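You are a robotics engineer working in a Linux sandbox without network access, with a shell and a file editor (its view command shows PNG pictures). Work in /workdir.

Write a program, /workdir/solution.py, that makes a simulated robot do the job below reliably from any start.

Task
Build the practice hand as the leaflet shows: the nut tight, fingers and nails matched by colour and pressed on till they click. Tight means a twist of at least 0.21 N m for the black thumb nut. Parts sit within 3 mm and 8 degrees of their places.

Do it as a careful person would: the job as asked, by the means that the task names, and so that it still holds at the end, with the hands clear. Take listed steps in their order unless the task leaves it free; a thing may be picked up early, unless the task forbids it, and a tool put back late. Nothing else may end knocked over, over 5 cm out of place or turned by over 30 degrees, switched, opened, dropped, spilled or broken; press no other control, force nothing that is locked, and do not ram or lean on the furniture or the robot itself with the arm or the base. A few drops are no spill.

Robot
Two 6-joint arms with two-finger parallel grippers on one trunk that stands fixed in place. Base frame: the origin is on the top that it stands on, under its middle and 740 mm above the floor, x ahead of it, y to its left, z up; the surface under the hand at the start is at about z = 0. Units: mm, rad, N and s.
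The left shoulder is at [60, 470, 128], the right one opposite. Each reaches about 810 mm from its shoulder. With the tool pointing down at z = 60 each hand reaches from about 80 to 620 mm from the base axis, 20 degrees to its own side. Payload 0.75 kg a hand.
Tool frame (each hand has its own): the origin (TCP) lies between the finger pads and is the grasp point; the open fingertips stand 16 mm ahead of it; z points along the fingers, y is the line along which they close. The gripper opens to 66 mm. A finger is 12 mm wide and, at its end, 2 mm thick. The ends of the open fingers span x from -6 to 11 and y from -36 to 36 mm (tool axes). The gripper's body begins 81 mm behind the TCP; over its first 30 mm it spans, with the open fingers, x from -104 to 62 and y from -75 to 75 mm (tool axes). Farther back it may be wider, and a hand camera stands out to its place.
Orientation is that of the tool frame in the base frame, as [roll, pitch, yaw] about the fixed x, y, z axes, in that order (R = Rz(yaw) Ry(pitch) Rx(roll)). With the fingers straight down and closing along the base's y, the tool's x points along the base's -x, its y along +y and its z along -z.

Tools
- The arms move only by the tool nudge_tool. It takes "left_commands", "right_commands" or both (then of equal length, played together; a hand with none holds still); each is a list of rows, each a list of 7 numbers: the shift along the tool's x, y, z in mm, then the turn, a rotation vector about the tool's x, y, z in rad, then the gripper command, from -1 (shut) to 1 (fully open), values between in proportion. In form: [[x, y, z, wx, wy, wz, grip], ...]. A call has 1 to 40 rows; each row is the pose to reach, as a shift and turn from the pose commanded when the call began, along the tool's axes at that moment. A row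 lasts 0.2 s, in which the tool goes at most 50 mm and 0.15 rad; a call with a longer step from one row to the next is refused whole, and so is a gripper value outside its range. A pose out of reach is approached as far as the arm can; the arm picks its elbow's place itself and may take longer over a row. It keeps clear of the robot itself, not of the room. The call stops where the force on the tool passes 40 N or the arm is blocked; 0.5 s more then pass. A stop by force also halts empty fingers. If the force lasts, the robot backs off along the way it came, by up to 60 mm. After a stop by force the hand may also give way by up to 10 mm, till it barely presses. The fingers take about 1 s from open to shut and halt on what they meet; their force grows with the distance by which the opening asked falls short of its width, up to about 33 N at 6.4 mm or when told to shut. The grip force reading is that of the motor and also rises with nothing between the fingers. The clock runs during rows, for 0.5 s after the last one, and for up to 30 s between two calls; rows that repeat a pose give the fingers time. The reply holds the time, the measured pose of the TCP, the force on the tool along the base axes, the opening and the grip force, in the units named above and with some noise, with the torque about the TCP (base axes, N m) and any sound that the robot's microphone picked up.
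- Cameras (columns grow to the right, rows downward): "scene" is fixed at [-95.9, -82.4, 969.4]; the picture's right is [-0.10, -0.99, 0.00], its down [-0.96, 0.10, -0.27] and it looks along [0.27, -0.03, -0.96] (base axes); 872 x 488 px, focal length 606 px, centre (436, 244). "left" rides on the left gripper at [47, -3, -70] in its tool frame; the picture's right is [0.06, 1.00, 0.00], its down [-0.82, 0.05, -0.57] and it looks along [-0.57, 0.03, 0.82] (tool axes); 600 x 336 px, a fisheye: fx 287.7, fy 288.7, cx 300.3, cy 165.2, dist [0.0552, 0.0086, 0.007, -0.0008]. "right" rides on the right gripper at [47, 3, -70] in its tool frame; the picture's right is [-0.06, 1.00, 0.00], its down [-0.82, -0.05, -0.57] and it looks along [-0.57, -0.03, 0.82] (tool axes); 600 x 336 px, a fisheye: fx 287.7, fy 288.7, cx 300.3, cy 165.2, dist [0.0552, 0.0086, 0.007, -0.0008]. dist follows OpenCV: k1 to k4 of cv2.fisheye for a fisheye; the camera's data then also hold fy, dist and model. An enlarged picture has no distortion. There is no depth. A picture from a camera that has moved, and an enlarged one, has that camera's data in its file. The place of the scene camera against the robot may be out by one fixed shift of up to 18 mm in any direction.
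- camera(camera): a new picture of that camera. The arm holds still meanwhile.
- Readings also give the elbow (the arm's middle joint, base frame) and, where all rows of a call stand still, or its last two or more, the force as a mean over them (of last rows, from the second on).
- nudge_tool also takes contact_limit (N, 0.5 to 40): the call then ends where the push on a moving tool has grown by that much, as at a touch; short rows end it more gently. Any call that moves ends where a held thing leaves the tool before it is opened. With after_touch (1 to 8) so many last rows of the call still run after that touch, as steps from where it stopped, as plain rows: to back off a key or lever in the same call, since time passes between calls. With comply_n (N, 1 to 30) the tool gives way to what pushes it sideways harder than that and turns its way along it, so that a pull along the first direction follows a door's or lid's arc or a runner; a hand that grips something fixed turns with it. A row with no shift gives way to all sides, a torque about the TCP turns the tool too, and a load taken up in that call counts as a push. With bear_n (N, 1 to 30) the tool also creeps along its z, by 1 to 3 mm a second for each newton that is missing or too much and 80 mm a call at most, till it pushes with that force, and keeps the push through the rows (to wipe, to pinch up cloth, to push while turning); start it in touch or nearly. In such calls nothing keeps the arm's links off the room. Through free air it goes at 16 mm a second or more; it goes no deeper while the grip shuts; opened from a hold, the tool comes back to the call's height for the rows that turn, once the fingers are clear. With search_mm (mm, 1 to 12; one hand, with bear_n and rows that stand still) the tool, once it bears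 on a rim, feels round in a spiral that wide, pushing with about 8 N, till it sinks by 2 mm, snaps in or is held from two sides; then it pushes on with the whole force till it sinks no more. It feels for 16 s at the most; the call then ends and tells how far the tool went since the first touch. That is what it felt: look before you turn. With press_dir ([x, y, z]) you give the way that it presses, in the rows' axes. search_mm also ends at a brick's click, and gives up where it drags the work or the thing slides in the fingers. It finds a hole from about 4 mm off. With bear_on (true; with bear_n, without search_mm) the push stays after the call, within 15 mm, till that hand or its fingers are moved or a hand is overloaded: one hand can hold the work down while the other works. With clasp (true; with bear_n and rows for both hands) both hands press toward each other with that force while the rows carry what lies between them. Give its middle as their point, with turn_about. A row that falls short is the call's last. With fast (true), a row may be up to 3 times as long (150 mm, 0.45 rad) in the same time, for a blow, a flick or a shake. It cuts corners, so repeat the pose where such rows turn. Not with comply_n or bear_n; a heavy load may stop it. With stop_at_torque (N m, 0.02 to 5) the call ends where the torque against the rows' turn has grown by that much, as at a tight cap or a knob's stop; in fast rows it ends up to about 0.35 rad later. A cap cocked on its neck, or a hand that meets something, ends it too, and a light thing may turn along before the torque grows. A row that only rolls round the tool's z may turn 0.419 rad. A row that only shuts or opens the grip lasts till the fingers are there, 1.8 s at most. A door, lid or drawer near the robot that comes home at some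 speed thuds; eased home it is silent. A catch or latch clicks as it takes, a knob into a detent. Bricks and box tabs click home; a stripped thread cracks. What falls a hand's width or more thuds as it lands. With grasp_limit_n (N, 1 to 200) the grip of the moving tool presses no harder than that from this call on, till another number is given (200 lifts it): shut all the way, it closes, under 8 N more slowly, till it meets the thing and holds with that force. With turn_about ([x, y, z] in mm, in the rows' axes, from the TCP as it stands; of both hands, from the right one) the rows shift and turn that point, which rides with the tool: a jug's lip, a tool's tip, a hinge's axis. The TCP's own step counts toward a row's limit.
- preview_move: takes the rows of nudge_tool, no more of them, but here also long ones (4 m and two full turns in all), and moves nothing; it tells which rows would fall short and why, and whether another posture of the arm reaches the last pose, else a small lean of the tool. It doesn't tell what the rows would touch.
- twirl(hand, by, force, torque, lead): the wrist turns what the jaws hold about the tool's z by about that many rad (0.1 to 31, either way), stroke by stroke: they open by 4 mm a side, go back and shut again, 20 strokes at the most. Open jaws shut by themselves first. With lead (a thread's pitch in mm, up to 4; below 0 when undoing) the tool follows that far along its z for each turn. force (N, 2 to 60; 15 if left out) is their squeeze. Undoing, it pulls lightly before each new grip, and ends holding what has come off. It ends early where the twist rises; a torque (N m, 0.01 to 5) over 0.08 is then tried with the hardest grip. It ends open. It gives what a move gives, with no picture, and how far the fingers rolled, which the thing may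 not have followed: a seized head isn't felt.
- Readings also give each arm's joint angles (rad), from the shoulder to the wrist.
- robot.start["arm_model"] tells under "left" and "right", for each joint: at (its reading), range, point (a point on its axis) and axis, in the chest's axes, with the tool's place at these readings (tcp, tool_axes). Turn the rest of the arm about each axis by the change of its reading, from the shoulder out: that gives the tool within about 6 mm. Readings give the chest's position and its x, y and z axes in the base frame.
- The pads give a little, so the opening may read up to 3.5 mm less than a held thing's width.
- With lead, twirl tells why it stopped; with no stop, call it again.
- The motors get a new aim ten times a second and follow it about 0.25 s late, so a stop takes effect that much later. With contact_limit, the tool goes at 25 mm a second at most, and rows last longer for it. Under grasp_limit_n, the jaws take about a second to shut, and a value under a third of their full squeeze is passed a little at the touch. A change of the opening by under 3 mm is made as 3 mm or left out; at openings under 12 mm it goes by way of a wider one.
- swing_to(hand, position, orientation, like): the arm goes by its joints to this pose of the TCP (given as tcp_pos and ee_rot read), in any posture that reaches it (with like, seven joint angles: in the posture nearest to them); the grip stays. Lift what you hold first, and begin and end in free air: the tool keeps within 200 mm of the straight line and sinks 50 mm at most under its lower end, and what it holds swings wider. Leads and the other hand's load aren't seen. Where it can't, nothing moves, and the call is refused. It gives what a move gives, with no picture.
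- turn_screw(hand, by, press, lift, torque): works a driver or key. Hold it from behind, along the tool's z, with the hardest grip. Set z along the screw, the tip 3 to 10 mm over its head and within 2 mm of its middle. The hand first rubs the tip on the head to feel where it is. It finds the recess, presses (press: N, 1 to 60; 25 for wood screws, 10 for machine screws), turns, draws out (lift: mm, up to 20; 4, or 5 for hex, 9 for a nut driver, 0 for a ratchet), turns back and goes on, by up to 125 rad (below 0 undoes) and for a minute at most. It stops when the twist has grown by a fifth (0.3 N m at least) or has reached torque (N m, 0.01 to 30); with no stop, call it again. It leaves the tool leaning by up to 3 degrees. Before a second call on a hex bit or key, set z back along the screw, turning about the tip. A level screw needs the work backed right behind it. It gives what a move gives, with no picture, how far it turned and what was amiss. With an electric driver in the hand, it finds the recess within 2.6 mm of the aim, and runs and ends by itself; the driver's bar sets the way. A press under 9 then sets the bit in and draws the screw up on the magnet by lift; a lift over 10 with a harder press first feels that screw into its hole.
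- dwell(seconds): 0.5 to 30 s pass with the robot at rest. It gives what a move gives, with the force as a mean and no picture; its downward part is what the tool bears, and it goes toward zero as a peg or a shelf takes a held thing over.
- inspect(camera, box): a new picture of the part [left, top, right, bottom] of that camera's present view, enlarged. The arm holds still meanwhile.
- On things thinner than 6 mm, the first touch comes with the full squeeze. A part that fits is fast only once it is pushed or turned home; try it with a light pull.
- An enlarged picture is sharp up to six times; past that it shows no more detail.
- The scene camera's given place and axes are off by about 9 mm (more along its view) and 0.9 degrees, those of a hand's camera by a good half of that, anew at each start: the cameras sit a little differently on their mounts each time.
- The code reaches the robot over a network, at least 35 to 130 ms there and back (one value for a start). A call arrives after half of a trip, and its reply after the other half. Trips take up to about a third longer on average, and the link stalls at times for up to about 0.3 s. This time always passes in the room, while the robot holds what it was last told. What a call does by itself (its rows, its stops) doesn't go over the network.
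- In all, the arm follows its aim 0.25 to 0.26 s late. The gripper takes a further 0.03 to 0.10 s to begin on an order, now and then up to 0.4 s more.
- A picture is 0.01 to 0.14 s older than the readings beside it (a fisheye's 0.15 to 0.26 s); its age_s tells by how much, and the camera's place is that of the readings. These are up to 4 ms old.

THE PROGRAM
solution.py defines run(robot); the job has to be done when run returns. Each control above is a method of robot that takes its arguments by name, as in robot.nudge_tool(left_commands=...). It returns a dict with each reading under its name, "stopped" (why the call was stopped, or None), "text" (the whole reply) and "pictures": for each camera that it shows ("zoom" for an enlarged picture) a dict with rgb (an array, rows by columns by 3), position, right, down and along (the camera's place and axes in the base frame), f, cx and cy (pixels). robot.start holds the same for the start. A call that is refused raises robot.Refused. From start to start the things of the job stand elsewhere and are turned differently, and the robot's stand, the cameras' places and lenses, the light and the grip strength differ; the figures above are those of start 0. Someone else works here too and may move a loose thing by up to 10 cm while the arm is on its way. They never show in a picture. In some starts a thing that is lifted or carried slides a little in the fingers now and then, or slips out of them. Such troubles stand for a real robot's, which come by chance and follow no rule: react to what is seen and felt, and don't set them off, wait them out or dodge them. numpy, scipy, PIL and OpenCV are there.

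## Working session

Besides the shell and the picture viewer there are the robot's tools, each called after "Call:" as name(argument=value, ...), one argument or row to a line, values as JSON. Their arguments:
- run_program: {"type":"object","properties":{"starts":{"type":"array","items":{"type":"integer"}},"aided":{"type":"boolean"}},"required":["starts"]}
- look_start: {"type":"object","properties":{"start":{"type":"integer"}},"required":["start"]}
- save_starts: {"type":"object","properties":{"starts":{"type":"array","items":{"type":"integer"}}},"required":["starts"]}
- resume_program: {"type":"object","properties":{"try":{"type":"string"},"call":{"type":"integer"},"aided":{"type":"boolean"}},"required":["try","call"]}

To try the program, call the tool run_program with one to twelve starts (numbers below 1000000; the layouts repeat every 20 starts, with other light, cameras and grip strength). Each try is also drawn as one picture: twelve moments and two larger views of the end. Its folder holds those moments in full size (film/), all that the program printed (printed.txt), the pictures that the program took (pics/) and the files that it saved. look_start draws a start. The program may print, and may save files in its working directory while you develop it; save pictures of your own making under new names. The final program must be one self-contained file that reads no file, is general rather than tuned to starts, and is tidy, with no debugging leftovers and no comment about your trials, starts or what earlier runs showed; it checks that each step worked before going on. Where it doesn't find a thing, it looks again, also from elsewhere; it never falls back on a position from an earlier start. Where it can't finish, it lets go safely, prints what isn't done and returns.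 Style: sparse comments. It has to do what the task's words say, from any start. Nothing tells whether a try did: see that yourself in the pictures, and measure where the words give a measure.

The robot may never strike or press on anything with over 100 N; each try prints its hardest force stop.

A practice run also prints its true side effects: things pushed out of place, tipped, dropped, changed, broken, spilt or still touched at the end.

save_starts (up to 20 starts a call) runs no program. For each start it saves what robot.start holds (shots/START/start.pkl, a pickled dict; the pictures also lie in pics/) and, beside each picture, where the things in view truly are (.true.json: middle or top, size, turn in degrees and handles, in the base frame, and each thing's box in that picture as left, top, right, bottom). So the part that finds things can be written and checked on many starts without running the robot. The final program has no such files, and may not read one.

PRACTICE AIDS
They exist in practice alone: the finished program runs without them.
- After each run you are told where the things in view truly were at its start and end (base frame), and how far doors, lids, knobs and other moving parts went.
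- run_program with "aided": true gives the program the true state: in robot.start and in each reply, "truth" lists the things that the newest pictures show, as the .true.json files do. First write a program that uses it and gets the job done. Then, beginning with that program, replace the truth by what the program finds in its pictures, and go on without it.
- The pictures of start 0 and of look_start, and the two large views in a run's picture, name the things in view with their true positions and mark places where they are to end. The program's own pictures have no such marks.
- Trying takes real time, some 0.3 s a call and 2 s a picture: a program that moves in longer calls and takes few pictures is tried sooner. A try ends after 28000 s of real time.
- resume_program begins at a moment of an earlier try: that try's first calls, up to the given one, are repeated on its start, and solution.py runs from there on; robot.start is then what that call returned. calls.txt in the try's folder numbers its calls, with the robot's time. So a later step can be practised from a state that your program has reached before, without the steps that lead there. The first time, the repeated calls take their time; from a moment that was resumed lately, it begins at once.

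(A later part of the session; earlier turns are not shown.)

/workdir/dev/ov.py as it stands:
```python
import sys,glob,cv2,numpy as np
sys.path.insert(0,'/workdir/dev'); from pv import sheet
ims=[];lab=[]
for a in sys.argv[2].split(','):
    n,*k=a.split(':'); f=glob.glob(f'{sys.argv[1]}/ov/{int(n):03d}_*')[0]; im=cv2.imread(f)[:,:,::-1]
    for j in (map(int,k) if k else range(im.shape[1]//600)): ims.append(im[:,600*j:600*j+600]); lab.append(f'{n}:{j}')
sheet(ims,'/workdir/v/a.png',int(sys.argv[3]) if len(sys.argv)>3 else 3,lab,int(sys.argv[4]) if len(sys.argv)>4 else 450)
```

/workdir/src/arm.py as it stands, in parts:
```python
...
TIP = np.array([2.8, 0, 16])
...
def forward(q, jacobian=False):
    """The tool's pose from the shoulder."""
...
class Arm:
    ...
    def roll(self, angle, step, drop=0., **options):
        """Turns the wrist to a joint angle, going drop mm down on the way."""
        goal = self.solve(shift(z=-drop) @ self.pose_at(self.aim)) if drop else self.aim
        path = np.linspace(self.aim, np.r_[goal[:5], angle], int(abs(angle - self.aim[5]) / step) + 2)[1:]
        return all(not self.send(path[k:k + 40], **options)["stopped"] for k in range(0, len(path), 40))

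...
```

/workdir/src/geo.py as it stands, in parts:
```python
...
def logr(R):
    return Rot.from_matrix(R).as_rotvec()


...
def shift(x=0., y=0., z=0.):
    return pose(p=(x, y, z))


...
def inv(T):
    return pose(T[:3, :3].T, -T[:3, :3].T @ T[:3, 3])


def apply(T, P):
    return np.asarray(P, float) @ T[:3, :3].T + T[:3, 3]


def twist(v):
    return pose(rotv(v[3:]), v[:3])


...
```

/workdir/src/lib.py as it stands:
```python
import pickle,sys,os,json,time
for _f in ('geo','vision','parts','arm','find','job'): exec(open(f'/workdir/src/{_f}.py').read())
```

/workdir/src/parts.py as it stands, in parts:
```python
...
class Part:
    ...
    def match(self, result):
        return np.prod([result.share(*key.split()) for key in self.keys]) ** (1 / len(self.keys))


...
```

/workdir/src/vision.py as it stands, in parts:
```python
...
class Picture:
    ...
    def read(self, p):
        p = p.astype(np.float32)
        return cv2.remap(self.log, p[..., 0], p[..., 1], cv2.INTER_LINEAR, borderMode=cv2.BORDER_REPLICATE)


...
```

Call:
resume_program(
  try="031_start9",
  call=391,
)

```text
start 9: the program ran to its end; ended at 821 s after 47 calls; force stops 0; side effects: none; picture: runs/038_start9/film.png
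truly, at the start (base frame, mm): black trainer plate middle [231.0, -41.0, 44.0], turned -90.0 degrees; pink wrist block middle [110.0, 251.0, 18.0], turned -155.0 degrees; practice palm middle [275.0, 179.0, 19.0], turned -90.0 degrees; wrist washer middle [233.0, 94.0, 17.0], turned -90.0 degrees; black thumb nut middle [163.0, 93.0, 16.0], turned -90.0 degrees; practice thumb middle [287.0, -198.0, 16.0], turned 58.0 degrees; index finger middle [131.0, -207.0, 16.0], turned 24.0 degrees; middle finger middle [340.0, -211.0, 16.0], turned 8.0 degrees; ring finger middle [183.0, -209.0, 16.0], turned -8.0 degrees; little finger middle [235.0, -200.0, 16.0], turned -24.0 degrees; blue false nail middle [185.0, -304.0, 22.0], turned 58.0 degrees; green false nail middle [339.0, -302.0, 22.0], turned 24.0 degrees; yellow false nail middle [235.0, -302.0, 22.0], turned 8.0 degrees; orange false nail middle [288.0, -301.0, 22.0], turned -8.0 degrees; pink false nail middle [133.0, -304.0, 22.0], turned -24.0 degrees; teal face towel middle [375.0, 419.0, 22.0], its own corners [[468.0, 492.0, 5.0], [379.0, 391.0, 3.0], [439.0, 387.0, 14.0], [277.0, 532.0, 3.0]], 24% lying open
truly, at the end (base frame, mm): black trainer plate middle [232.0, -41.0, 44.0], turned -90.0 degrees; pink wrist block middle [298.0, -41.0, 28.0], turned 90.0 degrees; practice palm middle [265.0, -33.0, 49.0], turned -90.0 degrees; wrist washer middle [316.0, -41.0, 61.0], turned -91.0 degrees; black thumb nut middle [316.0, -41.0, 69.0], turned 63.0 degrees; practice thumb middle [260.0, 24.0, 50.0], turned -90.0 degrees; index finger middle [185.0, 6.0, 50.0], turned -90.0 degrees; middle finger middle [340.0, -210.0, 16.0], turned 8.0 degrees; ring finger middle [183.0, -209.0, 16.0], turned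 -8.0 degrees; little finger middle [235.0, -200.0, 16.0], turned -24.0 degrees; blue false nail middle [185.0, -304.0, 22.0], turned 58.0 degrees; green false nail middle [339.0, -302.0, 22.0], turned 24.0 degrees; yellow false nail middle [235.0, -302.0, 22.0], turned 8.0 degrees; orange false nail middle [288.0, -301.0, 22.0], turned -8.0 degrees; pink false nail middle [133.0, -304.0, 22.0], turned -24.0 degrees; hand parts board middle [234.0, -41.0, 11.0], turned -90.0 degrees
['8.7/5', '6.4/4', '2.8/4', '2.0/8', '2.0/16', '2.0/17']
-2.4 [-0.95 -2.15  0.7   0.67 -0.17  0.16] 786 [ 1.2   0.38  1.34 -0.03  1.46 -2.4 ]
-1.2 [-1.14 -1.52  0.55  0.21 -0.29  0.05] 686 [ 1.2   0.38  1.34 -0.03  1.47 -1.21]
0 [-0.92 -0.99  0.56  0.34 -0.2   0.  ] 574 [ 1.2   0.38  1.34 -0.03  1.46 -0.  ]
1.2 [-0.04 -1.76  0.43  0.75 -0.3   0.1 ] 633 [ 1.2   0.38  1.34 -0.03  1.46  1.2 ]
2.4 [-0.5  -2.13  0.49  0.86 -0.31  0.21] 775 [ 1.2   0.38  1.34 -0.03  1.47  2.4 ]
10.1 [-0.64  0.05  1.55 -0.   -0.    0.  ] [0.27 0.02 0.61] 0.918918918918919
29.9 [ 0.    0.01  0.02 -0.   -0.   -0.  ] [0.08 0.02 0.21] 0.8820224719101124
60.1 [-0.36 -0.04  0.73 -0.   -0.    0.  ] [0.05 0.03 0.13] 0.7751479289940828
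```

```bash
cd /workdir; ls runs/038_start9/ov; python3 dev/ov.py runs/038_start9 2 1 600
```

```text
001_asm.jpg
002_touch.jpg
003_asm.jpg
004_asm.jpg
005_asm.jpg
006_asm.jpg
007_asm.jpg
```

View /workdir/v/a.png

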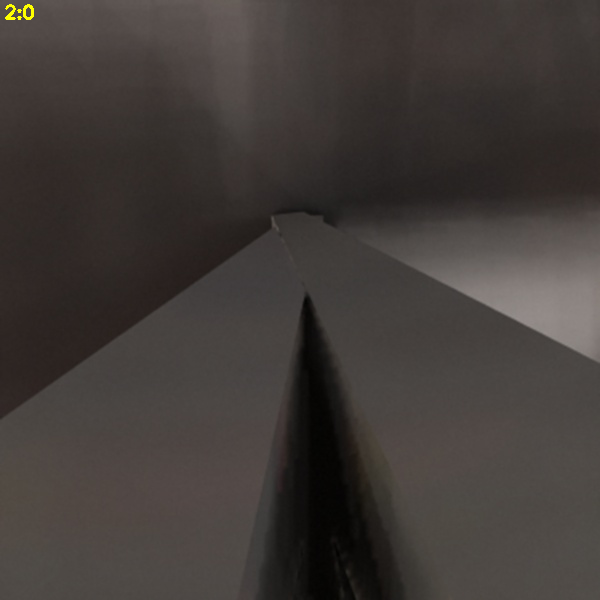

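```bash
cd /workdir/dev; cat > rl.py <<'E'
exec(open('/workdir/dev/off.py').read())
S,base,offset,mount,plate=pickle.load(open('/workdir/runs/038_start9/roll.pkl','rb'))
def res(x):
    P=twist(np.r_[x[:3],x[3:6]*.01])@plate; M=twist(np.r_[x[6:8],0,x[8:10]*.01,0])@mount
    out=[]
    for q,c in S:
        E=inv(P@c)@base@forward(q+offset)@M
        E=shift(0,0,-130)@E@shift(0,0,130)
        out+=[E[:3,3]/.15,logr(E[:3,:3])/.002]
    return np.concatenate(out)
r=least_squares(res,np.zeros(10)); print(r.x,np.sqrt(np.diag(np.linalg.inv(r.jac.T@r.jac)))); print(r.fun.reshape(-1,6))
D=twist(np.r_[r.x[6:8],0,r.x[8:10]*.01,0]); print('true tool coords of my tip',apply(D,TIP)); print(mount[:3,3])
E
python3 rl.py
```

```text
[-0.56 -1.78 -0.05  1.01 -0.41  0.19  0.76 -0.01  0.15 -0.23] [0.12 0.23 0.21 0.09 0.09 0.09 0.07 0.08 0.09 0.09]
[[ 2.34 -1.09 -2.47 -1.5  -1.14 -1.4 ]
 [-1.78  0.7   0.66  1.29  0.79  1.18]
 [ 2.79  1.13  0.71  0.84 -1.41  0.15]
 [-2.18 -0.73  0.11 -1.6   0.7   0.5 ]
 [-1.18 -0.04  1.02  0.97  1.06 -0.42]]
true tool coords of my tip [ 3.53 -0.03 16.01]
[ 52.64  -1.26 -74.11]
```

```bash
cd /workdir/runs; python3 - <<'E'
import re,collections,glob
D=collections.defaultdict(list)
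for r in ('022','027','030','031','033','036'):
    for l in open(f'{r}_start9/notes.txt'):
        m=re.match(r'\s+ov\d+ (.*?) d \[.*(\{.*\})',l)
        if m:
            d=eval(m[2]); a=sum(int(v.split('/')[0]) for v in d.values()); b=sum(int(v.split('/')[1]) for v in d.values())
            D[r,m[1]].append((round(a/b,2),d))
for k,v in D.items():
    print(k,[x[0] for x in v][:14], v[len(v)//2][1] if k[1]!='asm' else '')
E
tail -1 022_start9/calls.txt 031_start9/calls.txt; grep "^==" 022_start9/notes.txt 031_start9/notes.txt
```

```text
('022', 'pink block') [0.96, 0.93, 0.96, 0.97, 0.92] {'edge': '97/97', 'hole': '50/56'}
('022', 'asm') [0.9, 0.94, 0.86, 1.0, 0.88, 0.86, 0.86, 0.87, 0.76, 0.85, 0.85] 
('022', 'palm') [0.84, 0.74, 0.69, 0.59, 0.84] {'hole': '54/56', 'edge': '39/100', 'peg': '60/67', 'tab': '31/44'}
('022', 'washer') [1.0, 1.0, 0.98, 1.0, 1.0] {'edge': '39/39', 'hole': '25/26'}
('022', 'thumb nut') [0.74, 0.74, 0.76, 0.76, 0.7] {'edge': '25/50', 'face': '31/32', 'hole': '26/26'}
('027', 'thumb nut') [0.6, 0.77, 0.95, 0.99, 0.99, 1.0, 0.88, 0.88, 0.87, 0.88, 0.87, 0.88, 0.86, 0.86] {'edge': '60/75', 'face': '46/46', 'hole': '25/26'}
('027', 'asm') [0.81, 0.8, 0.76, 0.11] 
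('030', 'thumb nut') [0.87, 0.89, 0.88, 0.88, 0.84, 0.81, 0.82, 0.76, 0.9] {'edge': '55/75', 'face': '45/46', 'hole': '24/26'}
('030', 'asm') [0.58, 0.67] 
('030', 'palm') [0.72] {'hole': '28/28', 'edge': '51/116', 'peg': '72/86', 'tab': '70/79'}
('031', 'blue finger') [0.91, 0.91, 0.91, 0.88, 0.86, 0.9] {'dot': '24/24', 'slot': '25/25', 'edge': '61/76'}
('031', 'asm') [0.81, 0.79, 0.78, 0.8, 0.88, 0.89, 0.89, 0.86] 
('031', 'palm') [0.9, 0.89] {'hole': '10/10', 'edge': '34/51', 'peg': '108/118', 'tab': '98/101'}
('031', 'green finger') [0.94, 0.91, 0.71, 0.81, 0.81, 0.93] {'dot': '20/24', 'slot': '25/25', 'edge': '69/92'}
('033', 'yellow finger') [0.92, 0.93, 0.85, 0.79, 0.8, 0.9, 0.94] {'dot': '21/24', 'slot': '26/26', 'edge': '80/111'}
('033', 'asm') [0.87, 0.87, 0.87, 0.86, 0.84, 0.83, 0.87, 0.86, 0.88, 0.88, 0.68, 0.71, 0.7, 0.78] 
('033', 'palm') [0.88, 0.82, 0.76] {'edge': '39/55', 'tab': '57/58', 'peg': '49/63'}
('033', 'orange finger') [0.92, 0.93, 0.13, 0.28, 0.29, 0.28, 0.39] {'dot': '3/16', 'slot': '9/10', 'edge': '10/54'}
('033', 'pink finger') [0.91, 0.95, 0.89, 0.89, 0.87, 0.93, 0.9] {'dot': '23/24', 'slot': '26/26', 'edge': '65/78'}
('033', 'blue nail') [0.94, 0.86, 0.82, 0.76, 0.76, 0.6, 0.72, 0.07, 0.07] {'edge': '37/49'}
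('033', 'blue finger') [0.96] {'dot': '24/24', 'slot': '26/26', 'edge': '83/88'}
('036', 'blue nail') [1.0, 0.92, 0.87, 0.92, 0.92, 0.92, 0.9, 0.92, 0.92, 0.92, 0.92, 0.92, 0.92, 0.64] {'edge': '55/60'}
('036', 'asm') [0.72, 0.76, 0.75, 0.77, 0.74, 0.76, 0.78, 0.77, 0.76, 0.77, 0.75, 0.82, 0.74, 0.62] 
('036', 'blue finger') [0.72] {'dot': '24/24', 'slot': '18/18', 'edge': '39/71'}
('036', 'green nail') [1.0, 0.97, 0.94, 0.92, 0.92, 0.92, 0.92, 0.92, 0.92, 0.9, 0.93, 0.93, 0.92, 0.57] {'edge': '56/61'}
('036', 'green finger') [0.7] {'dot': '24/24', 'slot': '18/18', 'edge': '56/98'}tail: option used in invalid context -- 1
```

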